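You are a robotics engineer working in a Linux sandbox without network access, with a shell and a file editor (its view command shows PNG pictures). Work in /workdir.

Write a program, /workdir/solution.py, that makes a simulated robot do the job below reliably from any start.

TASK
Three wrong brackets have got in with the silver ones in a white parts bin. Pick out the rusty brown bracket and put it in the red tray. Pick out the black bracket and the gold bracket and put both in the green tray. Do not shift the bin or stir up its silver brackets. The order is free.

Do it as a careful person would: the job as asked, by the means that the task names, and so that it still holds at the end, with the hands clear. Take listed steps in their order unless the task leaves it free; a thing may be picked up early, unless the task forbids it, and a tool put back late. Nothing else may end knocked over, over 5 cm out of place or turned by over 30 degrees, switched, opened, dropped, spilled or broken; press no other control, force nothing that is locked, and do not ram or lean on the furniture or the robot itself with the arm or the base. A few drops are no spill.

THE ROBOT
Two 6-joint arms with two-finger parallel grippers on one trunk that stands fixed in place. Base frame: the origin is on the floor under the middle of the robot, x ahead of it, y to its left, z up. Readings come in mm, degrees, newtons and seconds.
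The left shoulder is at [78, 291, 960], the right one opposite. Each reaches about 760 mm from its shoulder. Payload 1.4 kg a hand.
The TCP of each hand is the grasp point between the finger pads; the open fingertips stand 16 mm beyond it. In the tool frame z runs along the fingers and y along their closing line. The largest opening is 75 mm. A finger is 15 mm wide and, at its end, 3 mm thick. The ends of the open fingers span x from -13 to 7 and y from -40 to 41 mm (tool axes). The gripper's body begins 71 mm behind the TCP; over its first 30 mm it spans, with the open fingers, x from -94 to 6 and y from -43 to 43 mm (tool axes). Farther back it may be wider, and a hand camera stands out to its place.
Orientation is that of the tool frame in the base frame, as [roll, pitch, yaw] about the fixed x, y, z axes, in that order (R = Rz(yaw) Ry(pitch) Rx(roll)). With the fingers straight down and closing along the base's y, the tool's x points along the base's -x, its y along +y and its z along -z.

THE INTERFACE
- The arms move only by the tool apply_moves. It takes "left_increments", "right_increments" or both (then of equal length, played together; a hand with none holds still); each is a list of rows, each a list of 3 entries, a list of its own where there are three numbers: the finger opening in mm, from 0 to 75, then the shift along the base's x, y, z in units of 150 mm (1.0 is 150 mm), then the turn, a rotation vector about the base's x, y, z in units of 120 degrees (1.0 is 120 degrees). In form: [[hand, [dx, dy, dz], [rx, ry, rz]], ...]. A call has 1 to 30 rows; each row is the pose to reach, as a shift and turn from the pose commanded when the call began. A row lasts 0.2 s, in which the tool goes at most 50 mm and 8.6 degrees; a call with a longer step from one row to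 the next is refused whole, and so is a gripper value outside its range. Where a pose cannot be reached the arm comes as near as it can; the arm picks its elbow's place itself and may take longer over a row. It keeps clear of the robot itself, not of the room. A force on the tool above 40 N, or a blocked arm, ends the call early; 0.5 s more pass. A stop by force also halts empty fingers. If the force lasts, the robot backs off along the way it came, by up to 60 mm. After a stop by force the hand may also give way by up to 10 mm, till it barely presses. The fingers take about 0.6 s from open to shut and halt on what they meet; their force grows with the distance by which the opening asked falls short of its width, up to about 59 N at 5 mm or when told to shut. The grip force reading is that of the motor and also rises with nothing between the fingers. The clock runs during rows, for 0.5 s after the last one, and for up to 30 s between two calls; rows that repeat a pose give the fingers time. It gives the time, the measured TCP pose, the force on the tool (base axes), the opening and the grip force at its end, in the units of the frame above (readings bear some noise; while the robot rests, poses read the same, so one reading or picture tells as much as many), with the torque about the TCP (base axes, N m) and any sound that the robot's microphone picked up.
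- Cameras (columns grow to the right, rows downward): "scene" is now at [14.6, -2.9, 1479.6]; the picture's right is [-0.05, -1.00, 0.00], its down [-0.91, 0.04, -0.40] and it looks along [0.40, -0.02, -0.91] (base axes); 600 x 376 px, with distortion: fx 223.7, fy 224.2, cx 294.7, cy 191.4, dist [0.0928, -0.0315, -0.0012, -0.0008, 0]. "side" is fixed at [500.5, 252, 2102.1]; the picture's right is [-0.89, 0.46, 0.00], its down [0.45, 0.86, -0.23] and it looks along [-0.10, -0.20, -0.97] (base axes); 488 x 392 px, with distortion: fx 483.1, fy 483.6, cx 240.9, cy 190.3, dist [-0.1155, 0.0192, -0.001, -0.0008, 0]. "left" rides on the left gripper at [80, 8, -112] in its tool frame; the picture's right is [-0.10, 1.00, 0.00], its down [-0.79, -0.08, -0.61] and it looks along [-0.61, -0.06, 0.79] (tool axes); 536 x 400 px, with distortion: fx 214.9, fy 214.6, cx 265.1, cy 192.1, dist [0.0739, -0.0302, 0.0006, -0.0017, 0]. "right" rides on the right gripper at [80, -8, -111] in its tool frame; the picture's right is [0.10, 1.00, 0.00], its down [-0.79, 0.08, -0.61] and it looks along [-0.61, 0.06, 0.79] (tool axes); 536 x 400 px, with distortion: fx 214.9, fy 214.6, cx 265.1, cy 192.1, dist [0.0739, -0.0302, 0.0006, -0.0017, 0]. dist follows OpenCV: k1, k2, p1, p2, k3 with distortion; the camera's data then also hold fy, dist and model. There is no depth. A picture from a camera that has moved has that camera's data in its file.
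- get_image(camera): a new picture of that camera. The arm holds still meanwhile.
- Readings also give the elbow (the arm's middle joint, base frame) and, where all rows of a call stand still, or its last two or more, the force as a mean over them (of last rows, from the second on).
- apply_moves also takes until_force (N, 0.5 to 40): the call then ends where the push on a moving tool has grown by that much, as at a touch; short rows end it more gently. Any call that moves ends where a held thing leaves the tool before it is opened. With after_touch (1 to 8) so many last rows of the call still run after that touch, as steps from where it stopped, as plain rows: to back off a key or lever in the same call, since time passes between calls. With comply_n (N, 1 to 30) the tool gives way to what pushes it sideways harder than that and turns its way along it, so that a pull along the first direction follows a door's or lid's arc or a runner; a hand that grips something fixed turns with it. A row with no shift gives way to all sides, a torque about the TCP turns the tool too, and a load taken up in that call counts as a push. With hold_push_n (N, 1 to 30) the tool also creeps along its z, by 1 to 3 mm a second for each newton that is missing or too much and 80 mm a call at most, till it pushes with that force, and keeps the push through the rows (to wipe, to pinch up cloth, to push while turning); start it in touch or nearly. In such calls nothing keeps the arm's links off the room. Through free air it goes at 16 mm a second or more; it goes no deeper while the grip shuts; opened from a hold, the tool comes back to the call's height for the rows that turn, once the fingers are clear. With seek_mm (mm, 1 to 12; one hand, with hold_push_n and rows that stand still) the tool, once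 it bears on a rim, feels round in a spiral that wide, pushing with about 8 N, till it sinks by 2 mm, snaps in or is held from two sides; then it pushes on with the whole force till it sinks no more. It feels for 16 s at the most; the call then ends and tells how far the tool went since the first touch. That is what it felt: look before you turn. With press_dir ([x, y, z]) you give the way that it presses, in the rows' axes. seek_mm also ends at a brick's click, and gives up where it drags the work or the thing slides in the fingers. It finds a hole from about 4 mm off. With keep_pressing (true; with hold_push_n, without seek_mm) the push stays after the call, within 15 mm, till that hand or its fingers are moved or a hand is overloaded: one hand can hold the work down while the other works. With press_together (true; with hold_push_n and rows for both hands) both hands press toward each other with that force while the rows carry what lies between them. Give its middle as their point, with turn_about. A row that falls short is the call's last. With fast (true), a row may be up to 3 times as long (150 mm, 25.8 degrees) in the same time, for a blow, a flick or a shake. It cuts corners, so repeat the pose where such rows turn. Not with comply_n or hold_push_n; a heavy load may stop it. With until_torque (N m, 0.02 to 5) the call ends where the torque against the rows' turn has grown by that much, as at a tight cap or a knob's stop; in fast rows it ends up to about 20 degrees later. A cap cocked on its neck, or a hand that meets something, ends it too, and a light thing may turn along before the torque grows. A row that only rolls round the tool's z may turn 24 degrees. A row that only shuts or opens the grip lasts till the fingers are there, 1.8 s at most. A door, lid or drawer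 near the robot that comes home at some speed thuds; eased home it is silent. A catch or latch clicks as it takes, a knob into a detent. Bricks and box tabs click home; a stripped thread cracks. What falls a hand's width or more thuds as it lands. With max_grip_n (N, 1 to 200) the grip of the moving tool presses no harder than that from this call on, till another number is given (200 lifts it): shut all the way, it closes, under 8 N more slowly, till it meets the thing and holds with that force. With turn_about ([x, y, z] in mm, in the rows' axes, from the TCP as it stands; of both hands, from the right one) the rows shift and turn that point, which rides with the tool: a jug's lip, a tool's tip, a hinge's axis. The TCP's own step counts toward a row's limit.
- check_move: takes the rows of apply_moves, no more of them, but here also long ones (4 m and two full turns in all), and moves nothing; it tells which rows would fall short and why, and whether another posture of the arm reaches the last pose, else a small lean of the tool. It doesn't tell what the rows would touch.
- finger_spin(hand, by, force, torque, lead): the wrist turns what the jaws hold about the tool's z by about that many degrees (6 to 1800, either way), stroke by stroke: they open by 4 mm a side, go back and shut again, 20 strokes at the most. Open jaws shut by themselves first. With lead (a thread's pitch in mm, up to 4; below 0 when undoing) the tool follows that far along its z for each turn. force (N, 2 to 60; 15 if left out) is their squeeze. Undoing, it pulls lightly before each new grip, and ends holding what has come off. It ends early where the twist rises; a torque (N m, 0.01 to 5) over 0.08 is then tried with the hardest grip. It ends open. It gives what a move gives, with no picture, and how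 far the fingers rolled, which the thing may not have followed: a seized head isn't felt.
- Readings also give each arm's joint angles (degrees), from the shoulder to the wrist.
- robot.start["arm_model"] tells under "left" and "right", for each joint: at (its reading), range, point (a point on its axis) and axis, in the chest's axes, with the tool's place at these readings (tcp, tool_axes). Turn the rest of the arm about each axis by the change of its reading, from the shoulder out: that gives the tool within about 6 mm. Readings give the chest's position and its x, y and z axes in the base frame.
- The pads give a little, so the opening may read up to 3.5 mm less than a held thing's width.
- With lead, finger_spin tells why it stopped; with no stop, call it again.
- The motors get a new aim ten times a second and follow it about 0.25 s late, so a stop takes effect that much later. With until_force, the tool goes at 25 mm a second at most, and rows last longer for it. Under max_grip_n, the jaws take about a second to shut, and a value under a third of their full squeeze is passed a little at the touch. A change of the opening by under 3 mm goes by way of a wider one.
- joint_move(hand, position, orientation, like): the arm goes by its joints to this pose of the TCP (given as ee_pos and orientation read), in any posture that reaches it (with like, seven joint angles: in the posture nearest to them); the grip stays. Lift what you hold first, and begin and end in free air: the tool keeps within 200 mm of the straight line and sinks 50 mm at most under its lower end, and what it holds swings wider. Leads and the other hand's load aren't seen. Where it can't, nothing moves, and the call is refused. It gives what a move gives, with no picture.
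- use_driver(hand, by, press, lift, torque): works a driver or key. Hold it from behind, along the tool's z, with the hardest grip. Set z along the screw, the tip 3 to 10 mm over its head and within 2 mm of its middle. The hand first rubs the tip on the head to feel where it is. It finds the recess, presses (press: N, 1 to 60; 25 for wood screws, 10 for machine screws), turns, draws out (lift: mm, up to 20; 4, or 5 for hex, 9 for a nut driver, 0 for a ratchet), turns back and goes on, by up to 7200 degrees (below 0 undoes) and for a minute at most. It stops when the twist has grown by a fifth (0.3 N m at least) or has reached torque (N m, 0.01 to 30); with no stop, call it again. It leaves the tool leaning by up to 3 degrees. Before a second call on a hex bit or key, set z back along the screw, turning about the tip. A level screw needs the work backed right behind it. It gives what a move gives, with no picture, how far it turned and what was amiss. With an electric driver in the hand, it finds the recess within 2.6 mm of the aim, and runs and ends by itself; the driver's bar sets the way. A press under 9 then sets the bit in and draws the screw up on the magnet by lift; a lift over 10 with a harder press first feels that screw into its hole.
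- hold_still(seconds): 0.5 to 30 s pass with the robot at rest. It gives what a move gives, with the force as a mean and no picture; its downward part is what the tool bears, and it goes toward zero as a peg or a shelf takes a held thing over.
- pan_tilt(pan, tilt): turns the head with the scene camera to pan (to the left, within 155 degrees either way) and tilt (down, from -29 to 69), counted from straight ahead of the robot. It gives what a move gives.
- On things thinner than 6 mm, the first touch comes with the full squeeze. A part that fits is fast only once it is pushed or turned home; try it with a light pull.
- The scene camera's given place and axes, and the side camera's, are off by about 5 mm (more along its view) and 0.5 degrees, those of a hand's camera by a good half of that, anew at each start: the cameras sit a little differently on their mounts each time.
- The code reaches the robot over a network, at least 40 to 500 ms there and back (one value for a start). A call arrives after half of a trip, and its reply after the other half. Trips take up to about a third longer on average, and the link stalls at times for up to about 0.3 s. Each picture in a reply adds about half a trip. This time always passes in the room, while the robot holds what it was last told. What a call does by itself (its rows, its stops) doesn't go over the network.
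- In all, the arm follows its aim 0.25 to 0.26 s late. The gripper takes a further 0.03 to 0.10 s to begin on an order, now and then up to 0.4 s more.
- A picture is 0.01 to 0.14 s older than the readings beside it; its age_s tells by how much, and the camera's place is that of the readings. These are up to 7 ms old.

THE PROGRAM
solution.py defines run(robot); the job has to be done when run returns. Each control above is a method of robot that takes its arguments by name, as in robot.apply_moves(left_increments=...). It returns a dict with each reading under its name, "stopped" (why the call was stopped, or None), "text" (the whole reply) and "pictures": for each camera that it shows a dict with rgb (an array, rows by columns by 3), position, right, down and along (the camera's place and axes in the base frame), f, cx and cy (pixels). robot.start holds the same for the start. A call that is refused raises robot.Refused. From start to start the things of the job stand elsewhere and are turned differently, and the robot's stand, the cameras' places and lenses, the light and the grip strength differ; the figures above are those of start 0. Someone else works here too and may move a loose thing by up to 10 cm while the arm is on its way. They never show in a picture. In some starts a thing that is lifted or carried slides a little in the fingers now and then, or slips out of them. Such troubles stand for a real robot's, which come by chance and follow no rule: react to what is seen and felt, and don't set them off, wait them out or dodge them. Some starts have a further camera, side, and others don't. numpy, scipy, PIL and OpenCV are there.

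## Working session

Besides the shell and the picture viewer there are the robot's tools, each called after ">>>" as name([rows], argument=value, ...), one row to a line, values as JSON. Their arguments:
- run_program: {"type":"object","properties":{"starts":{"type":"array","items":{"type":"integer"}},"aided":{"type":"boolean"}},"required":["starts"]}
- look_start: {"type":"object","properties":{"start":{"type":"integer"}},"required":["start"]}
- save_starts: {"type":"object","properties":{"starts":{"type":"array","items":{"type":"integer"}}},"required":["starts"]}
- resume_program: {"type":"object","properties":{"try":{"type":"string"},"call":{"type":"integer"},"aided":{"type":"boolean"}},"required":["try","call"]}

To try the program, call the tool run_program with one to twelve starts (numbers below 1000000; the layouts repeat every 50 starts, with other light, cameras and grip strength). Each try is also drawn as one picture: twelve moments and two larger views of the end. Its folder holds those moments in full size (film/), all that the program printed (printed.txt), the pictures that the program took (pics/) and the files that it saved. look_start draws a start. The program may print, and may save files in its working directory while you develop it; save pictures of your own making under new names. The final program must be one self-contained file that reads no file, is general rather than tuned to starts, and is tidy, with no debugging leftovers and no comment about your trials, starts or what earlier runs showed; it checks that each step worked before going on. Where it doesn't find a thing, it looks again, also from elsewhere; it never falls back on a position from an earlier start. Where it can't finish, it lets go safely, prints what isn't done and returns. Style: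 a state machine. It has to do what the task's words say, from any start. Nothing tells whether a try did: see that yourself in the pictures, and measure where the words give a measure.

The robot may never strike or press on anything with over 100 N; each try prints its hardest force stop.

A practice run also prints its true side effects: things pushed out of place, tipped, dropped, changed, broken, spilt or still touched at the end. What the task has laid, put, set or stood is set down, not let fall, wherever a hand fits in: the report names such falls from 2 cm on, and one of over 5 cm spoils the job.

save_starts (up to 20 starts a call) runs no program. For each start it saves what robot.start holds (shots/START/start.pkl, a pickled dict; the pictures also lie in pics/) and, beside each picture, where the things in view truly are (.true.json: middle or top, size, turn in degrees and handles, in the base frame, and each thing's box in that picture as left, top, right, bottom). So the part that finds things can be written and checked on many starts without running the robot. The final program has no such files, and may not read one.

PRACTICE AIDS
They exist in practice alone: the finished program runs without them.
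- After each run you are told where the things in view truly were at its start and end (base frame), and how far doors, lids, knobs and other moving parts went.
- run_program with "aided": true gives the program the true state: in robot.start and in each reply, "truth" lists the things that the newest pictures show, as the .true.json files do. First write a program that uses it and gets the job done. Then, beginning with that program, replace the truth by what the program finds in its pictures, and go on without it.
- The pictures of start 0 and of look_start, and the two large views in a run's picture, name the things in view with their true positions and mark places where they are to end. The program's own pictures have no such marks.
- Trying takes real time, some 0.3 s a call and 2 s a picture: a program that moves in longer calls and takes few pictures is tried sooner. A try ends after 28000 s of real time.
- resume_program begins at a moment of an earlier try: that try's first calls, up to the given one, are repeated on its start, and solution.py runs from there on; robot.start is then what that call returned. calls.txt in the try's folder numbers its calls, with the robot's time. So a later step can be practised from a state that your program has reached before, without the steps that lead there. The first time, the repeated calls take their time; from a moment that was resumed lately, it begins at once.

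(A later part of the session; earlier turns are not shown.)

>>> run_program(starts=[2,3,4,13,14,15,16,17], aided=true)

```text
start 2: the program ran to its end; ended at 237 s after 117 calls; force stops 0; side effects: none; picture: runs/021_start2/film.png
truly, at the start (base frame, mm): black bracket middle [476.0, -30.0, 824.0], turned 0.0 degrees; pass tray middle [529.0, 153.0, 794.0], turned 12.0 degrees; yellow zinc bracket middle [476.0, -57.0, 824.0], turned 0.0 degrees; rusty bracket middle [476.0, -3.0, 824.0], turned 0.0 degrees; reject tray middle [491.0, -188.0, 794.0], turned 51.0 degrees; steel bracket middle [524.0, -69.0, 826.0], turned -13.0 degrees; steel bracket middle [523.0, -52.0, 829.0], turned 153.0 degrees; steel bracket middle [522.0, -49.0, 829.0], turned 153.0 degrees; steel bracket middle [517.0, -38.0, 824.0], turned 117.0 degrees; white parts bin middle [500.0, -30.0, 813.0], turned -90.0 degrees; steel bracket middle [525.0, -38.0, 827.0], turned 165.0 degrees; steel bracket middle [542.0, -47.0, 831.0], turned 85.0 degrees; steel bracket middle [535.0, -24.0, 826.0], turned -93.0 degrees; steel bracket middle [528.0, -9.0, 824.0], turned 177.0 degrees; steel bracket middle [524.0, 7.0, 824.0], turned -179.0 degrees
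truly, at the end (base frame, mm): black bracket middle [552.0, 158.0, 789.0], turned -17.0 degrees; pass tray middle [529.0, 153.0, 794.0], turned 12.0 degrees; yellow zinc bracket middle [505.0, 149.0, 788.0], turned -18.0 degrees; rusty bracket middle [491.0, -188.0, 788.0], turned -28.0 degrees; reject tray middle [491.0, -188.0, 794.0], turned 51.0 degrees
scenario [['slip', 'gold', 'carry', '0.6']]
SETBACK 57 carry gold the left arm stopped short (the held thing left the tool)
calls 117 cpu 33 done [True, True, True]

start 3: the program ran to its end; ended at 228 s after 122 calls; force stops 0; side effects: none; picture: runs/021_start3/film.png
truly, at the start (base frame, mm): black bracket middle [426.0, 70.0, 824.0], turned 0.0 degrees; pass tray middle [439.0, 355.0, 794.0], turned 162.0 degrees; yellow zinc bracket middle [426.0, 43.0, 824.0], turned 0.0 degrees; rusty bracket middle [426.0, 97.0, 824.0], turned 0.0 degrees; reject tray middle [390.0, -174.0, 794.0], turned 156.0 degrees; steel bracket middle [474.0, 107.0, 824.0], turned -179.0 degrees; steel bracket middle [474.0, 31.0, 826.0], turned -13.0 degrees; steel bracket middle [477.0, 32.0, 824.0], turned -11.0 degrees; steel bracket middle [473.0, 48.0, 829.0], turned 153.0 degrees; steel bracket middle [472.0, 51.0, 829.0], turned 153.0 degrees; steel bracket middle [478.0, 91.0, 824.0], turned 177.0 degrees; steel bracket middle [467.0, 62.0, 824.0], turned 117.0 degrees; white parts bin middle [450.0, 70.0, 813.0], turned -90.0 degrees; steel bracket middle [475.0, 62.0, 827.0], turned 165.0 degrees; steel bracket middle [485.0, 76.0, 826.0], turned -93.0 degrees; steel bracket middle [492.0, 53.0, 831.0], turned 85.0 degrees
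truly, at the end (base frame, mm): black bracket middle [459.0, 355.0, 788.0], turned -13.0 degrees; pass tray middle [439.0, 355.0, 794.0], turned 162.0 degrees; yellow zinc bracket middle [420.0, 363.0, 789.0], turned 8.0 degrees; rusty bracket middle [389.0, -175.0, 788.0], turned 62.0 degrees; reject tray middle [390.0, -174.0, 794.0], turned 156.0 degrees
scenario [['drop', 'black', 'carry', 'bin', '-20', '84', '108', '0']]
SETBACK 88 carry black the left arm stopped short (the held thing left the tool)
calls 123 cpu 33 done [True, True, True]

start 4: the program ran to its end; ended at 616 s after 305 calls; force stops 2, the hardest at 40 N; side effects: none; picture: runs/021_start4/film.png
truly, at the start (base frame, mm): black bracket middle [426.0, 20.0, 824.0], turned 0.0 degrees; pass tray middle [379.0, 201.0, 794.0], turned -144.0 degrees; yellow zinc bracket middle [426.0, -7.0, 824.0], turned 0.0 degrees; rusty bracket middle [426.0, 47.0, 824.0], turned 0.0 degrees; reject tray middle [479.0, -135.0, 794.0], turned -130.0 degrees; steel bracket middle [474.0, 57.0, 824.0], turned -179.0 degrees; steel bracket middle [474.0, -19.0, 826.0], turned -13.0 degrees; steel bracket middle [478.0, 41.0, 824.0], turned 177.0 degrees; steel bracket middle [473.0, -2.0, 829.0], turned 153.0 degrees; steel bracket middle [472.0, 1.0, 829.0], turned 153.0 degrees; steel bracket middle [477.0, -18.0, 824.0], turned -11.0 degrees; steel bracket middle [467.0, 12.0, 824.0], turned 117.0 degrees; white parts bin middle [450.0, 20.0, 813.0], turned -90.0 degrees; steel bracket middle [475.0, 12.0, 827.0], turned 165.0 degrees; steel bracket middle [485.0, 26.0, 826.0], turned -93.0 degrees; steel bracket middle [492.0, 3.0, 831.0], turned 85.0 degrees
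truly, at the end (base frame, mm): black bracket middle [397.0, 214.0, 788.0], turned -40.0 degrees; pass tray middle [379.0, 201.0, 794.0], turned -144.0 degrees; yellow zinc bracket middle [357.0, 194.0, 788.0], turned -17.0 degrees; rusty bracket middle [428.0, -52.0, 785.0], turned 7.0 degrees; reject tray middle [479.0, -135.0, 794.0], turned -130.0 degrees
scenario [['drop', 'rusty', 'carry', 'bin', '-20', '-84', '108', '0']]
SETBACK 24 carry rusty the right arm stopped short (the held thing left the tool)
SETBACK 41 descend rusty the hand didn't get down to its goal
SETBACK 69 grip rusty the grip missed
SETBACK 82 descend rusty the hand didn't get down to its goal
SETBACK 94 descend rusty the right arm stopped short (stopped in row 5 (right hand): the force on the tool passed its limit at 40 N (the readings are from after the stop); the commanded pose is now the measured one)
SETBACK 113 descend rusty the right arm stopped short (stopped in row 6 (right hand): the force on the tool passed its limit at 40 N (the readings are from after the stop); the commanded pose is now the measured one)
SETBACK 128 approach rusty the right arm can't grip it
SETBACK 159 descend rusty the hand didn't get down to its goal
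SETBACK 248 look_out rusty the left arm didn't find it
Not done: the rusty bracket is not known to be in the red tray. the left arm didn't find it
calls 306 cpu 153 done [True, True, False]

start 13: the program ran to its end; ended at 238 s after 121 calls; force stops 0; side effects: none; picture: runs/021_start13/film.png
truly, at the start (base frame, mm): black bracket middle [476.0, 20.0, 824.0], turned 0.0 degrees; pass tray middle [552.0, 163.0, 794.0], turned -86.0 degrees; yellow zinc bracket middle [476.0, -7.0, 824.0], turned 0.0 degrees; rusty bracket middle [476.0, 47.0, 824.0], turned 0.0 degrees; reject tray middle [460.0, -170.0, 794.0], turned 40.0 degrees; steel bracket middle [524.0, 57.0, 824.0], turned -179.0 degrees; steel bracket middle [524.0, -19.0, 826.0], turned -13.0 degrees; steel bracket middle [523.0, -2.0, 829.0], turned 153.0 degrees; steel bracket middle [522.0, 1.0, 829.0], turned 153.0 degrees; steel bracket middle [528.0, 41.0, 824.0], turned 177.0 degrees; steel bracket middle [527.0, -18.0, 824.0], turned -11.0 degrees; white parts bin middle [500.0, 20.0, 813.0], turned -90.0 degrees; steel bracket middle [517.0, 12.0, 824.0], turned 117.0 degrees; steel bracket middle [525.0, 12.0, 827.0], turned 165.0 degrees; steel bracket middle [535.0, 26.0, 826.0], turned -93.0 degrees; steel bracket middle [542.0, 3.0, 831.0], turned 85.0 degrees
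truly, at the end (base frame, mm): black bracket middle [555.0, 187.0, 788.0], turned -157.0 degrees; pass tray middle [557.0, 166.0, 794.0], turned -86.0 degrees; yellow zinc bracket middle [560.0, 143.0, 789.0], turned -17.0 degrees; rusty bracket middle [459.0, -171.0, 788.0], turned 39.0 degrees; reject tray middle [460.0, -170.0, 794.0], turned 40.0 degrees
scenario [['drop', 'black', 'carry', 'tray', '0', '22', '108', '0']]
SETBACK 82 carry black the left arm stopped short (the held thing left the tool)
calls 122 cpu 34 done [True, True, True]

start 14: the program ran to its end; ended at 289 s after 154 calls; force stops 0; side effects: none; picture: runs/021_start14/film.png
truly, at the start (base frame, mm): black bracket middle [426.0, -30.0, 824.0], turned 0.0 degrees; pass tray middle [563.0, 113.0, 794.0], turned -43.0 degrees; yellow zinc bracket middle [426.0, -57.0, 824.0], turned 0.0 degrees; rusty bracket middle [426.0, -3.0, 824.0], turned 0.0 degrees; reject tray middle [458.0, -242.0, 794.0], turned 90.0 degrees; steel bracket middle [474.0, -69.0, 826.0], turned -13.0 degrees; steel bracket middle [473.0, -52.0, 829.0], turned 153.0 degrees; steel bracket middle [472.0, -49.0, 829.0], turned 153.0 degrees; steel bracket middle [467.0, -38.0, 824.0], turned 117.0 degrees; steel bracket middle [475.0, -38.0, 827.0], turned 165.0 degrees; steel bracket middle [474.0, 7.0, 824.0], turned -179.0 degrees; white parts bin middle [450.0, -30.0, 813.0], turned -90.0 degrees; steel bracket middle [492.0, -47.0, 831.0], turned 85.0 degrees; steel bracket middle [478.0, -9.0, 824.0], turned 177.0 degrees; steel bracket middle [485.0, -24.0, 826.0], turned -93.0 degrees; steel bracket middle [621.0, 224.0, 784.0], turned -26.0 degrees
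truly, at the end (base frame, mm): black bracket middle [591.0, 107.0, 788.0], turned -24.0 degrees; pass tray middle [573.0, 116.0, 794.0], turned -41.0 degrees; yellow zinc bracket middle [555.0, 130.0, 788.0], turned -39.0 degrees; rusty bracket middle [458.0, -243.0, 788.0], turned 7.0 degrees; reject tray middle [458.0, -242.0, 794.0], turned 90.0 degrees
truly, parts that move: sample button slides from 0 (shut) to 2 (open) mm: -0 at the start, -0 to -0 on the way, -0 at the end; lamp button slides from 0 (shut) to 2 (open) mm: -0 at the start, -0 to -0 on the way, -0 at the end
scenario [['drop', 'black', 'carry', 'tray', '0', '-56', '108', '0']]
SETBACK 82 carry black the left arm stopped short (the held thing left the tool)
SETBACK 103 descend black the hand didn't get down to its goal
calls 155 cpu 62 done [True, True, True]

start 15: the program ran to its end; ended at 197 s after 124 calls; force stops 0; side effects: none; picture: runs/021_start15/film.png
truly, at the start (base frame, mm): black bracket middle [476.0, 70.0, 824.0], turned 0.0 degrees; pass tray middle [563.0, 270.0, 794.0], turned 68.0 degrees; yellow zinc bracket middle [476.0, 43.0, 824.0], turned 0.0 degrees; rusty bracket middle [476.0, 97.0, 824.0], turned 0.0 degrees; reject tray middle [453.0, -74.0, 794.0], turned -115.0 degrees; steel bracket middle [524.0, 107.0, 824.0], turned -179.0 degrees; white parts bin middle [500.0, 70.0, 813.0], turned -90.0 degrees; steel bracket middle [528.0, 91.0, 824.0], turned 177.0 degrees; steel bracket middle [517.0, 62.0, 824.0], turned 117.0 degrees; steel bracket middle [525.0, 62.0, 827.0], turned 165.0 degrees; steel bracket middle [522.0, 51.0, 829.0], turned 153.0 degrees; steel bracket middle [523.0, 48.0, 829.0], turned 153.0 degrees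; steel bracket middle [535.0, 76.0, 826.0], turned -93.0 degrees; steel bracket middle [524.0, 31.0, 826.0], turned -13.0 degrees; steel bracket middle [542.0, 53.0, 831.0], turned 85.0 degrees
truly, at the end (base frame, mm): black bracket middle [553.0, 248.0, 789.0], turned -4.0 degrees; pass tray middle [563.0, 270.0, 794.0], turned 68.0 degrees; yellow zinc bracket middle [569.0, 291.0, 791.0], turned 154.0 degrees; rusty bracket middle [455.0, -74.0, 789.0], turned -23.0 degrees; reject tray middle [453.0, -74.0, 794.0], turned -115.0 degrees
scenario [['drop', 'gold', 'carry', 'bin', '-30', '62', '108', '0']]
SETBACK 58 carry gold the left arm stopped short (the held thing left the tool)
calls 125 cpu 31 done [True, True, True]

start 16: the program ran to its end; ended at 216 s after 120 calls; force stops 0; side effects: none; picture: runs/021_start16/film.png
truly, at the start (base frame, mm): black bracket middle [426.0, 70.0, 824.0], turned 0.0 degrees; pass tray middle [401.0, 321.0, 794.0], turned 2.0 degrees; yellow zinc bracket middle [426.0, 43.0, 824.0], turned 0.0 degrees; rusty bracket middle [426.0, 97.0, 824.0], turned 0.0 degrees; reject tray middle [537.0, -88.0, 794.0], turned 127.0 degrees; steel bracket middle [474.0, 31.0, 826.0], turned -13.0 degrees; steel bracket middle [477.0, 32.0, 824.0], turned -11.0 degrees; steel bracket middle [473.0, 48.0, 829.0], turned 153.0 degrees; steel bracket middle [472.0, 51.0, 829.0], turned 153.0 degrees; steel bracket middle [467.0, 62.0, 824.0], turned 117.0 degrees; steel bracket middle [474.0, 107.0, 824.0], turned -179.0 degrees; white parts bin middle [450.0, 70.0, 813.0], turned -90.0 degrees; steel bracket middle [475.0, 62.0, 827.0], turned 165.0 degrees; steel bracket middle [478.0, 91.0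, 824.0], turned 177.0 degrees; steel bracket middle [492.0, 53.0, 831.0], turned 85.0 degrees; steel bracket middle [485.0, 76.0, 826.0], turned -93.0 degrees
truly, at the end (base frame, mm): black bracket middle [422.0, 324.0, 789.0], turned 5.0 degrees; pass tray middle [401.0, 321.0, 794.0], turned 2.0 degrees; yellow zinc bracket middle [375.0, 321.0, 788.0], turned 3.0 degrees; rusty bracket middle [534.0, -92.0, 789.0], turned -139.0 degrees; reject tray middle [537.0, -88.0, 794.0], turned 127.0 degrees
scenario [['drop', 'rusty', 'carry', 'bin', '-25', '-58', '108', '10']]
SETBACK 28 carry rusty the right arm stopped short (the held thing left the tool)
calls 121 cpu 33 done [True, True, True]

start 17: the program ran to its end; ended at 402 s after 212 calls; force stops 0; side effects: none; picture: runs/021_start17/film.png
truly, at the start (base frame, mm): black bracket middle [476.0, -30.0, 824.0], turned 0.0 degrees; pass tray middle [517.0, 120.0, 794.0], turned -47.0 degrees; yellow zinc bracket middle [476.0, -57.0, 824.0], turned 0.0 degrees; rusty bracket middle [476.0, -3.0, 824.0], turned 0.0 degrees; reject tray middle [434.0, -252.0, 794.0], turned 48.0 degrees; steel bracket middle [524.0, -69.0, 826.0], turned -13.0 degrees; steel bracket middle [523.0, -52.0, 829.0], turned 153.0 degrees; steel bracket middle [522.0, -49.0, 829.0], turned 153.0 degrees; steel bracket middle [517.0, -38.0, 824.0], turned 117.0 degrees; white parts bin middle [500.0, -30.0, 813.0], turned -90.0 degrees; steel bracket middle [525.0, -38.0, 827.0], turned 165.0 degrees; steel bracket middle [542.0, -47.0, 831.0], turned 85.0 degrees; steel bracket middle [535.0, -24.0, 826.0], turned -93.0 degrees; steel bracket middle [528.0, -9.0, 824.0], turned 177.0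 degrees; steel bracket middle [524.0, 7.0, 824.0], turned -179.0 degrees
truly, at the end (base frame, mm): black bracket middle [499.0, 138.0, 789.0], turned 140.0 degrees; pass tray middle [517.0, 120.0, 794.0], turned -47.0 degrees; yellow zinc bracket middle [536.0, 106.0, 788.0], turned -20.0 degrees; rusty bracket middle [433.0, -252.0, 788.0], turned -33.0 degrees; reject tray middle [434.0, -252.0, 794.0], turned 48.0 degrees
truly, parts that move: lamp button slides from 0 (shut) to 2 (open) mm: -0 at the start, -0 to -0 on the way, -0 at the end
scenario [['drop', 'black', 'carry', 'bin', '-58', '0', '108', '0']]
SETBACK 88 carry black the left arm stopped short (the held thing left the tool)
SETBACK 104 descend black it had moved
SETBACK 114 descend black it had moved
SETBACK 127 descend black it had moved
SETBACK 137 descend black it had moved
SETBACK 147 descend black it had moved
SETBACK 168 descend black the hand didn't get down to its goal
calls 213 cpu 71 done [True, True, True]
```

```bash
cd /workdir; ls; wc -l src/*.py; cat src/a_core.py
```

```text
dev
pics
runs
shots
solution.py
src
src_old
src_v1
src_v2
src_v3
start0
  315 src/a_core.py
  198 src/b_box.py
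  115 src/c_bracket.py
  325 src/d_arm.py
  418 src/e_job.py
 1371 total
"""Sort the three wrong brackets out of the white bin: rusty to red, gold and black to green.

The joints are soft and their readings are off, so every fine move is made relative to
what the hand's camera sees: the outline of the fingers gives the camera's place on the
hand, and the edges of the bin or of a tray give the hand's true place over them.
Lengths are in mm and angles in degrees.
"""
import heapq
from dataclasses import dataclass, replace
from enum import Enum, auto
from itertools import product

import cv2
import numpy as np
from scipy.spatial.transform import Rotation

BENCH_Z = 780.0
TRAVEL_Z = BENCH_Z + 108                # the fingertips' height on the way, well over the bin
UP = np.array([0.0, 0.0, 1.0])
TIP = np.array([6.5, 0.0, 17.8])        # the fingertips' lowest corner, tool axes
WIDE_OPEN = 75.0
REACH = 700.0                           # from an arm's base, along the bench
TRUNK = 280.0                           # the hands don't work nearer to the robot's middle
SEEK_STEP = 10                          # the grid on which boxes are sought


class Setback(Exception):
    """A step didn't work."""


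# ---------------------------------------------------------------- geometry

def turn(vector):
    return Rotation.from_rotvec(vector, degrees=True).as_matrix()


def turn_of(matrix):
    return Rotation.from_matrix(matrix).as_rotvec(degrees=True)


def heading(yaw):
    return np.array([np.cos(np.radians(yaw)), np.sin(np.radians(yaw)), 0.0])


def bearing(vector):
    return float(np.degrees(np.arctan2(vector[1], vector[0])))


def wrap(angle, period=360.0):
    return (angle + period / 2) % period - period / 2


def ramp(value, zero, one):
    return np.clip((value - zero) / (one - zero), 0, 1)


def distance(a, b):
    """Along the bench."""
    return np.linalg.norm(np.asarray(a)[..., :2] - np.asarray(b)[..., :2], axis=-1)


def tool_axes(yaw, lean):
    """Fingers down, leaning toward the heading yaw and closing across it."""
    return turn(yaw * UP) @ turn([0, -lean, 0]) @ np.diag([-1.0, 1.0, -1.0])


@dataclass
class Pose:
    at: np.ndarray
    axes: np.ndarray

    def __matmul__(self, other):
        return Pose(self.at + self.axes @ other.at, self.axes @ other.axes)

    def inverse(self):
        return Pose(-self.at @ self.axes, self.axes.T)

    def place(self, points):
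        return np.asarray(points, float) @ self.axes.T + self.at

    def local(self, points):
        return (np.asarray(points, float) - self.at) @ self.axes

    def shifted(self, by):
        return Pose(self.at + by, self.axes)

    def toward(self, other, share, about):
        """The pose on the way to another one, along an arc round the upright through about."""
        swing = wrap(bearing(other.at - about) - bearing(self.at - about))
        back, on = turn(-swing * UP), turn(share * swing * UP)
        return Pose(about + on @ ((1 - share) * (self.at - about) + share * back @ (other.at - about)),
                    on @ turn(share * turn_of(back @ other.axes @ self.axes.T)) @ self.axes)


def on_bench(xy, yaw):
    return Pose(np.array([*xy, BENCH_Z]), turn(yaw * UP))


def tip_pose(tip, axes):
    """The pose of the tool that has its fingertips at tip."""
    return Pose(np.asarray(tip, float) - axes @ TIP, axes)


def segment(start, end, count):
    """Points along a straight edge, each with the edge's direction."""
    start, end = np.array(start, float), np.array(end, float)
    points = start + np.linspace(0.06, 0.94, count)[:, None] * (end - start)
    return np.hstack([points, np.tile((end - start) / np.linalg.norm(end - start), (count, 1))])


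def corners(half_x, half_y, z):
    return np.array([[-half_x, -half_y, z], [half_x, -half_y, z],
                     [half_x, half_y, z], [-half_x, half_y, z]], float)


def ring(half_x, half_y, z, count):
    """Points round a level rectangle, count to a side."""
    ends = corners(half_x, half_y, z)
    return np.vstack([segment(ends[i - 1], ends[i], count)[:, :3] for i in range(4)])


def grid(xs, ys, zs):
    return np.array(list(product(xs, ys, zs)), float)


# ---------------------------------------------------------------- pictures

class View:
    """A picture with its lens and the pose of its camera."""

    def __init__(self, picture):
        self.rgb = np.asarray(picture["rgb"], np.float32)
        self.focal = np.array([picture["f"], picture.get("fy", picture["f"])], float)
        self.centre = np.array([picture["cx"], picture["cy"]], float)
        self.dist = np.array(picture.get("dist", np.zeros(5)), float)
        axes = np.array([picture["right"], picture["down"], picture["along"]], float).T
        self.pose = Pose(np.array(picture["position"], float), turn(turn_of(axes)))
        self.shade = np.log(self.rgb.mean(axis=2) + 10)
        logs = np.log(self.rgb + 4)
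        tints = logs[..., :2] - logs[..., 1:]
        tints -= np.median(tints[self.shade >= np.median(self.shade)], axis=0)      # takes out the colour cast
        self.red_over_green, self.green_over_blue = tints[..., 0], tints[..., 1]
        self.grey = ramp(np.abs(tints).max(axis=2), 0.35, 0.2)
        self.clear = np.ones(self.shade.shape, np.float32)      # 0 where the hand is in the way

    def pixels(self, seen):
        """Pixels of points that are given in the camera's axes."""
        depth = np.maximum(seen[..., 2], 1.0)
        x, y = seen[..., 0] / depth, seen[..., 1] / depth
        r = np.minimum(x * x + y * y, 2.8)
        k1, k2, p1, p2, k3 = self.dist
        gain = 1 + r * (k1 + r * (k2 + r * k3))
        bent = np.stack([x * gain + 2 * p1 * x * y + p2 * (r + 2 * x * x),
                         y * gain + p1 * (r + 2 * y * y) + 2 * p2 * x * y], axis=-1)
        return np.clip(bent * self.focal + self.centre, -4000, 4000)

    def project(self, points):
        return self.pixels(self.pose.local(points))

    def on_level(self, pixels, z):
        """Where the rays of these pixels meet the height z."""
        matrix = np.array([[self.focal[0], 0, self.centre[0]], [0, self.focal[1], self.centre[1]], [0, 0, 1]])
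        flat = cv2.undistortPoints(np.array(pixels, float).reshape(-1, 1, 2), matrix, self.dist)
        rays = np.c_[flat.reshape(-1, 2), np.ones(len(flat))] @ self.pose.axes.T
        return self.pose.at + rays * ((z - self.pose.at[2]) / np.minimum(rays[:, 2:], -1e-3))

    def covered_by(self, *point_sets):
        """The pixels within the hulls of these sets of points, as 1 among 0."""
        mask = np.zeros(self.shade.shape, np.uint8)
        for points in point_sets:
            if self.pose.local(points)[:, 2].min() > 5:
                cv2.fillConvexPoly(mask, cv2.convexHull(np.round(self.project(points) * 8).astype(np.int32)), 1, shift=3)
        return mask


def sample(image, pixels, smooth=False):
    """The image's values at these pixels; 0 outside it."""
    table = pixels.reshape(-1, pixels.shape[-2], 2).astype(np.float32)
    values = cv2.remap(image, table, None, cv2.INTER_CUBIC if smooth else cv2.INTER_LINEAR)
    return values.reshape(pixels.shape[:-1] + image.shape[2:])


def excess(image, region):
    """By how much each pixel lies over what is usual in a region."""
    return image - np.median(image[region > 0])


def weighed(inside, outside):
    """A pattern: points where a thing's evidence should be high, and where low, with their weights."""
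    return np.vstack([np.c_[inside, np.full(len(inside), 1 / len(inside))],
                      np.c_[outside, np.full(len(outside), -1 / len(outside))]])


@dataclass
class Match:
    merit: float            # for ranking matches in one picture
    contrast: float         # 1 where all that is in view agrees with the pattern, 0 for no likeness
    xy: np.ndarray
    yaw: float


def match(view, evidence, window, frame, pattern, places, stride, bounds=np.inf):
    """Breeds places (x, y, yaw) on a frame till a pattern lies best on the evidence within the window.

    The evidence runs from 0 to 1. stride is how far off, in mm, the nearest of the given places may be,
    and bounds are the largest sizes of x and y.
    """
    rng = np.random.default_rng(0)
    camera = frame.inverse() @ view.pose
    x, y, z, weights = pattern.T
    jitter = 0.6 * np.array([1, 1, np.degrees(1 / np.sqrt(np.mean(x * x + y * y)))])
    pixel = np.median(np.linalg.norm(places * [1, 1, 0] - camera.at, axis=1)) / view.focal[0]
    layers = np.dstack([evidence * window, window]).astype(np.float32)
    for step in stride * np.array([1.0, 0.7, 0.45, 0.25, 0.12, 0.06]):
        places[:, :2] = np.clip(places[:, :2], -bounds, bounds)
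        cos, sin = np.cos(np.radians(places[:, 2:])), np.sin(np.radians(places[:, 2:]))
        points = np.broadcast_arrays(places[:, :1] + cos * x - sin * y, places[:, 1:2] + sin * x + cos * y, z)
        values = sample(cv2.GaussianBlur(layers, (0, 0), max(0.5 * step / pixel, 0.6)),
                        view.pixels(camera.local(np.stack(points, axis=-1))))
        contrast, shown = values[..., 0] @ weights, values[..., 1] @ np.maximum(weights, 0)
        order = np.argsort(0.35 * shown - contrast)[:60]
        best = places[order]
        places = np.vstack([best, np.repeat(best, 15, axis=0) + rng.normal(size=(15 * len(best), 3)) * step * jitter])
    contrast, shown = contrast[order[0]], shown[order[0]]
    return Match(contrast - 0.35 * shown, contrast / max(shown, 0.45), best[0, :2], best[0, 2])


class EdgeFit:
    """Finds a camera's pose relative to a model from the model's edges in one channel.

    An edge row holds a point, a direction and a sign: 1 where the channel rises to the
    right of the direction as seen, -1 where it falls, 0 where it may do either.
    The unknown is a shift and a turn of the camera about a pivot.
    """

    def __init__(self, view, channel, camera, pivot, spread, least_step):
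        self.view, self.channel, self.camera = view, channel, camera
        self.pivot, self.spread, self.least_step = pivot, np.array(spread, float), least_step
        self.change = np.zeros(6)
        self.count = self.share = 0     # of the visible points of signed edges, those that fit
        self.scatter = np.inf           # the mean error of all visible points, in pixels

    def pose(self):
        spin = turn(self.change[3:])
        return Pose(self.pivot + spin @ (self.camera.at - self.pivot) + self.change[:3], spin @ self.camera.axes)

    def _project(self, points, changes):
        spins = turn(changes[:, 3:])
        places = self.pivot + spins @ (self.camera.at - self.pivot) + changes[:, :3]
        return self.view.pixels((points[None] - places[:, None]) @ (spins @ self.camera.axes))

    def _normals(self, edges, changes):
        pixels = self._project(edges[:, :3], changes)
        along = self._project(edges[:, :3] + edges[:, 3:6], changes) - pixels
        along /= np.linalg.norm(along, axis=-1, keepdims=True) + 1e-9
        return pixels, np.stack([-along[..., 1], along[..., 0]], axis=-1)

    def search(self, edges, reach=1.0):
        """Coarse step: breeds the changes whose edges lie best on the picture's."""
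        rng = np.random.default_rng(0)
        changes = self.change + rng.normal(size=(3000, 6)) * self.spread * reach
        changes[0] = self.change
        for blur, jitter in ((3.0, 0.3), (2.2, 0.2), (1.6, 0.1), (1.2, 0.05), (1.2, 0.0)):
            soft = cv2.GaussianBlur(self.channel, (0, 0), blur)
            slope = np.dstack([cv2.Sobel(soft, -1, 1, 0), cv2.Sobel(soft, -1, 0, 1)])
            slope *= self.view.clear[..., None] * blur / (8 * self.least_step)
            pixels, normals = self._normals(edges, changes)
            rise = (sample(slope, pixels) * normals).sum(axis=-1)
            rise = np.where(edges[:, 6] == 0, 0.5 * np.abs(rise), rise * edges[:, 6])
            score = np.tanh(rise / 2).sum(axis=1) - 0.1 * ((changes / self.spread) ** 2).sum(axis=1)
            best = changes[np.argsort(-score)[:40]]
            changes = np.vstack([best, np.repeat(best, 25, axis=0)
                                 + rng.normal(size=(1000, 6)) * self.spread * reach * jitter])
        self.change = best[0]

    def _measure(self, edges, radius):
        pixels, normals = (a[0] for a in self._normals(edges, self.change[None]))
        steps = np.arange(-radius - 0.75, radius + 0.76, 0.25)
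        across = pixels[:, None] + normals[:, None] * steps[:, None]
        along = normals[:, None, ::-1] * [1, -1]
        profile = np.mean([sample(self.channel, across + k * along, True) for k in (-1, 0, 1)], axis=0)
        rise = profile[:, 6:] - profile[:, :-6]
        rise = np.where(edges[:, 6:] == 0, np.abs(rise), rise * edges[:, 6:])
        peak = rise.argmax(axis=1)
        inner = np.clip(peak, 1, rise.shape[1] - 2)
        before, top, after = (rise[np.arange(len(edges)), inner + k] for k in (-1, 0, 1))
        offset = steps[inner + 3] + 0.125 * (before - after) / np.minimum(before - 2 * top + after, -1e-9)
        visible = sample(self.view.clear, across).min(axis=1) > 0.99
        found = visible & (peak == inner) & (top > self.least_step)
        return pixels + normals * offset[:, None], normals, visible, found

    def refine(self, edges, radii):
        """Fine step, by the edges found within each of these radii in turn."""
        nudges = np.vstack([np.zeros(6), 0.01 * np.eye(6)])
        for radius in radii:
            marks, normals, visible, found = self._measure(edges, radius)
            for _ in range(5):
                misses = ((self._project(edges[:, :3], self.change + nudges) - marks) * normals).sum(axis=-1)
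                slopes = np.c_[(misses[1:] - misses[0]).T / 0.01, edges[:, 6]]
                weights = found / (0.25 + (misses[0] / (0.25 * radius)) ** 2 * 0.25)
                prior = 1 / np.append(self.spread, 0.3) ** 2       # the last unknown is the edges' bloom
                step = np.linalg.solve(slopes.T @ (slopes * weights[:, None]) + np.diag(prior),
                                       slopes.T @ (weights * misses[0]) + prior * np.append(self.change, 0))
                self.change = self.change - step[:6]
        counted = visible & (edges[:, 6] != 0)
        self.count = (counted & found & (np.abs(misses[0]) < 1.0)).sum()
        self.share = self.count / max(counted.sum(), 1)
        errors = np.where(found, np.minimum(np.abs(misses[0] - step[6] * edges[:, 6]), 1.5), 1.5)
        self.scatter = errors[visible].mean() if visible.any() else 1.5


def signed(rows, sign):
    rows = np.vstack(rows)
    return np.c_[rows, np.full(len(rows), sign)]
```

```bash
cd /workdir; cat src/b_box.py
```

```text
# ---------------------------------------------------------------- the bin, the trays and the bench

class Support:
    """What a bracket can lie on. Its own axes have their origin on the bench; its sizes are half sizes."""

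    FLOOR_Z = 0.0
    LEAST_CONTRAST = 0.55       # of a bracket that is taken as seen on it

    def __init__(self, name, xy=None):
        self.name, self.xy, self.yaw = name, xy, 0.0

    @property
    def frame(self):
        return on_bench(self.xy, self.yaw)

    @property
    def floor(self):
        return self.frame.shifted(self.FLOOR_Z * UP)

    def floor_points(self):
        points = grid(*(np.linspace(-half, half, 7) for half in self.FLOOR), [self.FLOOR_Z + 2])
        return points[distance(self.frame.place(points), [0, 0]) > TRUNK]


class Patch(Support):
    """A square of the bench."""

    FLOOR = (90.0, 90.0)
    LEAST_CONTRAST = 0.62
    rim = np.empty((0, 3))

    def __init__(self, xy, boxes):
        super().__init__("bench", xy)
        self.boxes = boxes

    def window(self, view):
        """The pixels that show the square and a margin."""
        tiles = [self.frame.place(corners(20, 20, 0) + middle)
                 for middle in grid(range(-100, 101, 40), range(-100, 101, 40), [0])]
        solids = [box.frame.place(np.vstack([corners(*box.OUTER, z) for z in (0, box.HEIGHT)])) for box in self.boxes]
        return view.covered_by(*tiles) * (1 - view.covered_by(*solids))

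    def blackness(self, view, floor):
        return view.grey * ramp(excess(view.shade, floor), -0.7, -1.0)


class Box(Support):
    """An open box that stands on the bench."""

    def __init__(self, name):
        super().__init__(name)
        self.certainty = 0.0        # that it stands at xy; 1 is sure
        self.margin = 0.0           # by how much it has fitted the pictures better than with a quarter turn more

    @property
    def rim(self):
        return self.frame.place(corners(*self.OUTER, self.HEIGHT))

    def window(self, view):
        """The pixels that show the inside."""
        return view.covered_by(self.frame.place(corners(*np.subtract(self.OPENING, 1), self.HEIGHT)))

    def clearance(self, points):
        """The least distance of the points from the walls; below 0 where one is in a wall."""
        points = self.frame.local(points)
        across, z = np.abs(points[:, :2]), points[:, 2:]
        hollow = np.add(self.FLOOR, ramp(z, self.FLOOR_Z, self.HEIGHT) * np.subtract(self.OPENING, self.FLOOR))
        return np.c_[across - self.OUTER, z - self.HEIGHT, (hollow - across).min(axis=1)].max(axis=1).min()

    def hides(self, points, eye):
        """Which of the points lie behind a wall."""
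        points, eye = self.frame.local(points), self.frame.local(eye)
        at_rim = np.abs(points + (eye - points) * (self.HEIGHT - points[:, 2:]) / (eye[2] - points[:, 2:]))[:, :2]
        inside = (np.abs(points[:, :2]) < self.OUTER).all(axis=1)
        return np.where(inside, (at_rim > self.OPENING).any(axis=1), (at_rim < self.OUTER).all(axis=1))

    def matches(self, view, points):
        """Up to three likely places of the box near these points of the bench."""
        evidence = self.evidence(view)
        bench = on_bench([0, 0], 0)
        middles = bench.place(np.c_[points, np.full(len(points), (self.FLOOR_Z + self.HEIGHT) / 2)])
        hints = cv2.GaussianBlur((evidence - 0.5) * self.MIDDLE * view.clear, (0, 0), 3)
        points = points[(sample(hints, view.project(middles)[None])[0] > 0) & (view.pose.local(middles)[:, 2] > 50)]
        found, yaws = [], np.linspace(0, self.PERIOD, 6, endpoint=False)
        while len(points) and len(found) < 3:
            places = np.array([(*xy, yaw) for xy in points[::len(points) // 4000 + 1] for yaw in yaws], float)
            best = match(view, evidence, view.clear, bench, self.PATTERN, places, SEEK_STEP)
            if best.contrast < 0.3:
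                break
            found.append(best)
            points = points[distance(points, best.xy) > 70]
        return found

    def seek(self, view, points):
        """Takes the place that a view from afar shows, if that is surer than the one known."""
        for found in self.matches(view, points):
            certainty, yaw, margin = self.rate(view, found)
            if certainty > self.certainty:
                self.certainty, self.margin, self.xy = certainty, margin, found.xy
                self.yaw += wrap(yaw - self.yaw, 180)


class Bin(Box):
    OUTER, OPENING, FLOOR = (60.0, 63.5), (54.3, 58.3), (41.0, 45.0)
    HEIGHT, FLOOR_Z = 66.0, 40.0
    PATTERN = weighed(ring(58, 61, 66, 9), np.vstack([ring(49, 52, 66, 7), ring(25, 25, 50, 3)]))
    MIDDLE, PERIOD = -1, 90     # it is nearly square
    LEAST_STEP = 0.04

    def evidence(self, view):
        """The rim is lighter than what is round it, the inside darker but not black, and neither has a colour."""
        patch = (int(75 * view.focal[0] / (view.pose.at[2] - BENCH_Z - self.HEIGHT)) | 1,) * 2
        lightest = cv2.dilate(view.shade, np.ones(patch, np.uint8))
        relief = np.tanh((view.shade - cv2.blur(view.shade, patch)) / 0.25)
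        return 0.5 + 0.5 * relief * view.grey * ramp(lightest - view.shade, 1.9, 1.4)

    def blackness(self, view, floor):
        """Black steel is darker than the floor or, where it shines, pinker; silver is greener."""
        red, yellow = view.red_over_green, view.green_over_blue
        pinker = excess(cv2.GaussianBlur(red - yellow, (0, 0), 0.8), floor)
        needed = np.interp(excess(view.shade, floor), [-1, -0.55, -0.35, 0.2, 0.6], [-0.06, -0.01, 0.085, 0.1, 0.125])
        return ramp(pinker - needed, -0.02, 0.02) * ramp(excess(red + yellow, floor), 0.4, 0.25)

    def rate(self, view, found):
        """How sure a match is, the yaw at which its edges fit best, and by what margin."""
        ratings = []
        for yaw in (found.yaw, found.yaw + 90):
            camera = on_bench(found.xy, yaw).inverse() @ view.pose
            fit = EdgeFit(view, self.channel(view), camera, self.HEIGHT * UP, [3, 3, 2, 0.3, 0.3, 2], self.LEAST_STEP)
            fit.refine(self.edges(camera), (2, 1.5, 1.5))
            ratings.append((fit.scatter, fit.share / 0.9 * min(found.contrast / 0.45, fit.count / 80, 1), yaw))
        (scatter, certainty, yaw), worse = sorted(ratings)
        return certainty, yaw, worse[0] - scatter

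    def channel(self, view):
        return view.rgb.mean(axis=2) / 100

    def edges(self, camera):
        """The rim, which is lighter than the inside, and the walls that face the camera."""
        inner = corners(*self.OPENING, self.HEIGHT)
        top, foot = corners(*self.OUTER, self.HEIGHT), corners(*self.OUTER, 0)
        facing = [np.cross(top[(i + 1) % 4] - top[i], UP) @ (camera.at - top[i]) > 1500 for i in range(4)]
        edges = []
        for i in range(4):
            j = (i + 1) % 4
            edges.append(signed([segment(inner[i], inner[j], 28)], 1))
            if facing[i]:
                edges.append(signed([segment(top[i], top[j], 20)], -1))
                edges.append(signed([segment(foot[i], foot[j], 16)], 0))
            if facing[i] != facing[j]:
                edges.append(signed([segment(foot[j], top[j], 10)], 0))
        return np.vstack(edges)


class Tray(Box):
    OUTER, OPENING, FLOOR, FOOT = (52.5, 37.5), (50.0, 35.0), (48.0, 33.0), (51.0, 36.0)
    HEIGHT, FLOOR_Z = 28.0, 3.8
    PATTERN = weighed(np.vstack([ring(48, 33, 26, 6), ring(46, 31, 6, 4), ring(20, 12, 4, 2)]),
                      np.vstack([ring(60, 45, 28, 6), ring(59, 44, 0, 6)]))
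    MIDDLE, PERIOD = 1, 180
    LEAST_STEP, LEAST_CONTRAST = 0.06, 0.48

    def __init__(self, colour):
        super().__init__(colour + " tray")
        self.red = colour == "red"

    def evidence(self, view):
        redness, yellowness = view.red_over_green, view.green_over_blue
        tint = np.minimum(redness, redness + yellowness) if self.red else np.minimum(-redness, yellowness)
        return ramp(tint, 0.15, 0.35)

    def blackness(self, view, floor):
        """Darker than the floor, with little of its colour, and grey at heart, unlike a shaded wall."""
        chroma = np.log(np.ptp(view.rgb, axis=2) + 1)
        return (ramp(excess(view.shade, floor), 0.2, -0.1) * ramp(excess(chroma, floor), -0.55, -1.0)
                * cv2.dilate(view.grey, np.ones((7, 7), np.uint8)))

    def rate(self, view, found):
        return found.contrast / 0.5, found.yaw, np.inf

    def channel(self, view):
        """The light in the tray's own colour; 0 for dark things of no colour, and less for bright ones."""
        own, other = (view.rgb[..., band] for band in ((0, 1) if self.red else (1, 0)))
        return (np.minimum(3 * (own - other), own - 15) - np.maximum(other - 100, 0)) / 100

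    def edges(self, camera):
        """The rim's inner edge, and the outline: the foot of the walls that face the camera, the top of the others."""
        inner = corners(*self.OPENING, self.HEIGHT)
        top, foot = corners(*self.OUTER, self.HEIGHT), corners(*self.FOOT, 0)
        edges = []
        for i in range(4):
            j = (i + 1) % 4
            facing = np.cross(top[j] - top[i], top[i] - foot[i]) @ (camera.at - top[i]) > 0
            for outline, sign in ((inner, 1), (foot if facing else top, -1)):
                edges.append(signed([segment(outline[i], outline[j], 24)[1:-1]], sign))
        return np.vstack(edges)
```

```bash
cd /workdir; cat src/c_bracket.py
```

```text
# ---------------------------------------------------------------- the brackets

FLAT = (0, 0)
RESTS = {FLAT: 0.0, (0, 24): 0.0, (90, 0): 0.12, (-90, 0): 0.12}    # a bracket's roll and pitch: how unlikely


def bracket_pattern(roll, pitch):
    """A bracket, 34 by 14 by 9 and bent like a Z, as it rests on a floor: flat, pitched, or rolled on its edge."""
    def flats(us, vs):
        points = grid(us, vs, [0])
        points[:, 2] = np.where(points[:, 0] > 0, 4.2, -3.2)
        return points

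    lengths = [-15.5, -12, -6, -2, 2, 6, 12, 15.5]
    inside = np.vstack([flats(lengths, [-5.6, 5.6]), flats([-15.5, -2, 2, 15.5], [-2, 2]),
                        grid([0], [-5.6, 0, 5.6], [0])])
    sides = flats(lengths, [-9, 9])
    sides[:, 2] += sides[:, 1] * roll / 270         # on edge, they must be clear of it as seen from above too
    outside = np.vstack([sides, flats([-19.5, 19.5], [-5, -2, 2, 5])])
    inside, outside = (points @ turn([roll, pitch, 0]).T for points in (inside, outside))
    lift = (1.3 - inside[:, 2].min()) * UP
    return weighed(inside + lift, outside + lift)


def match_bracket(view, evidence, window, support, rest, places):
    return match(view, evidence, window, support.floor, bracket_pattern(*rest), places, 4.0, np.add(support.FLOOR, 2))


@dataclass
class Spot:
    """Where a bracket lies or is to lie, in the axes of its support."""
    support: Support
    xy: np.ndarray
    yaw: float
    rest: tuple = FLAT

    @property
    def frame(self):
        return self.support.floor @ Pose(np.array([*self.xy, 0]), turn(self.yaw * UP))

    def clearance(self, points):
        """The least distance of the points from a bracket that lies here."""
        return (np.abs(self.frame.local(points)) - [17, 7, 10]).max(axis=1).min()

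    def shown(self, view, margin=0.0):
        """The share of its outline, widened by a margin, that neither a wall nor the hand hides."""
        outline = np.vstack([ring(17 + margin, 7 + margin, z, 4) for z in (1, 9)])
        return sample(self.support.window(view) * view.clear, view.project(self.frame.place(outline))[None]).mean()

    def shows_whole(self, view):
        return self.shown(view, 3.0) > 0.97


class Bracket:
    OUTLINE = ring(17, 7, 0, 4)

    def __init__(self, colour, spot, tray):
        self.colour, self.tray = colour, tray
        self.left_at = spot         # where it lay at first, was set down or slipped
        self.spot = spot            # the same, or where it was seen since
        self.fell = False           # or was pushed about, so that it may lie in any way
        self.may_stay = False       # if it is found in its tray: it was set down there
        self.done = False
        self.troubles = []          # what went wrong with it
        self.failed_grips = []      # the way the fingers pointed in each
        self.unfit_arms = []

    def evidence(self, view, window, support):
        """How much each pixel looks like this bracket, from 0 to 1."""
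        red, yellow = view.red_over_green, view.green_over_blue
        if self.colour == "gold":
            hue = ramp(red, -0.35, -0.15) * ramp(yellow - 1.6 * red, -0.05, 0.15)
            chroma = hue * (view.rgb[..., 1] - view.rgb[..., 2])
            golden = ramp(yellow * hue, 0.2, 0.35) * ramp(chroma, 10, 24)
            golden *= ramp(chroma - 0.4 * cv2.dilate(chroma, np.ones((5, 5), np.uint8)), -4, 4)     # less the blur
            return cv2.morphologyEx(golden, cv2.MORPH_CLOSE, np.ones((15, 15), np.uint8))           # with the glare
        if self.colour == "rusty":
            hue = ramp(yellow - 1.6 * red, 0.1, -0.1) * ramp(yellow - 0.2 * red, 0.0, 0.15)
            return hue * ramp(red * hue, 0.15, 0.3)
        floor = window * view.covered_by(support.floor.place(corners(*support.FLOOR, 0)))
        return support.blackness(view, floor if floor.sum() > 100 else window)

    def sight(self, view, support, near=None):
        """The spot where this bracket lies on a support, or near a spot on it; None if it isn't seen there."""
        window = support.window(view) * view.clear
        if window.sum() < 300:
            return None
        evidence = self.evidence(view, window, support)
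        blobs = cv2.GaussianBlur(evidence * window, (0, 0), 1.5) - cv2.GaussianBlur(evidence * window, (0, 0), 20)
        pixels = np.argwhere(blobs > 0.3)[:, ::-1]
        if len(pixels) < 20:
            return None
        points = support.floor.local(view.on_level(pixels, support.floor.at[2] + 5))[:, :2]
        if near is not None:
            points = np.vstack([near.xy, points[distance(points, near.xy) < 20]])
        rng = np.random.default_rng(0)
        places = np.c_[rng.choice(points, 4000) + rng.normal(size=(4000, 2)) * 3, rng.uniform(-180, 180, 4000)]
        matches = {rest: match_bracket(view, evidence, window, support, rest, places) for rest in RESTS}
        rest = max(RESTS, key=lambda each: matches[each].merit - RESTS[each] + 0.08 * (each == FLAT and not self.fell))
        if matches[rest].contrast < support.LEAST_CONTRAST - 0.1 * (near is not None):
            return None
        return Spot(support, matches[rest].xy, matches[rest].yaw, rest)

    def track(self, view, spot):
        """Its spot as refined from close by: the same one if the picture is unclear, None if it has gone."""
        window = spot.support.window(view) * view.clear
        rng = np.random.default_rng(0)
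        places = rng.choice(grid(*spot.xy[:, None], [spot.yaw, spot.yaw + 180]), 2000)
        places += rng.normal(size=places.shape) * [4, 4, 6]
        found = match_bracket(view, self.evidence(view, window, spot.support), window, spot.support, spot.rest, places)
        if found.contrast > 0.62:
            return replace(spot, xy=found.xy, yaw=found.yaw)
        return spot if found.contrast > 0.3 else None
```

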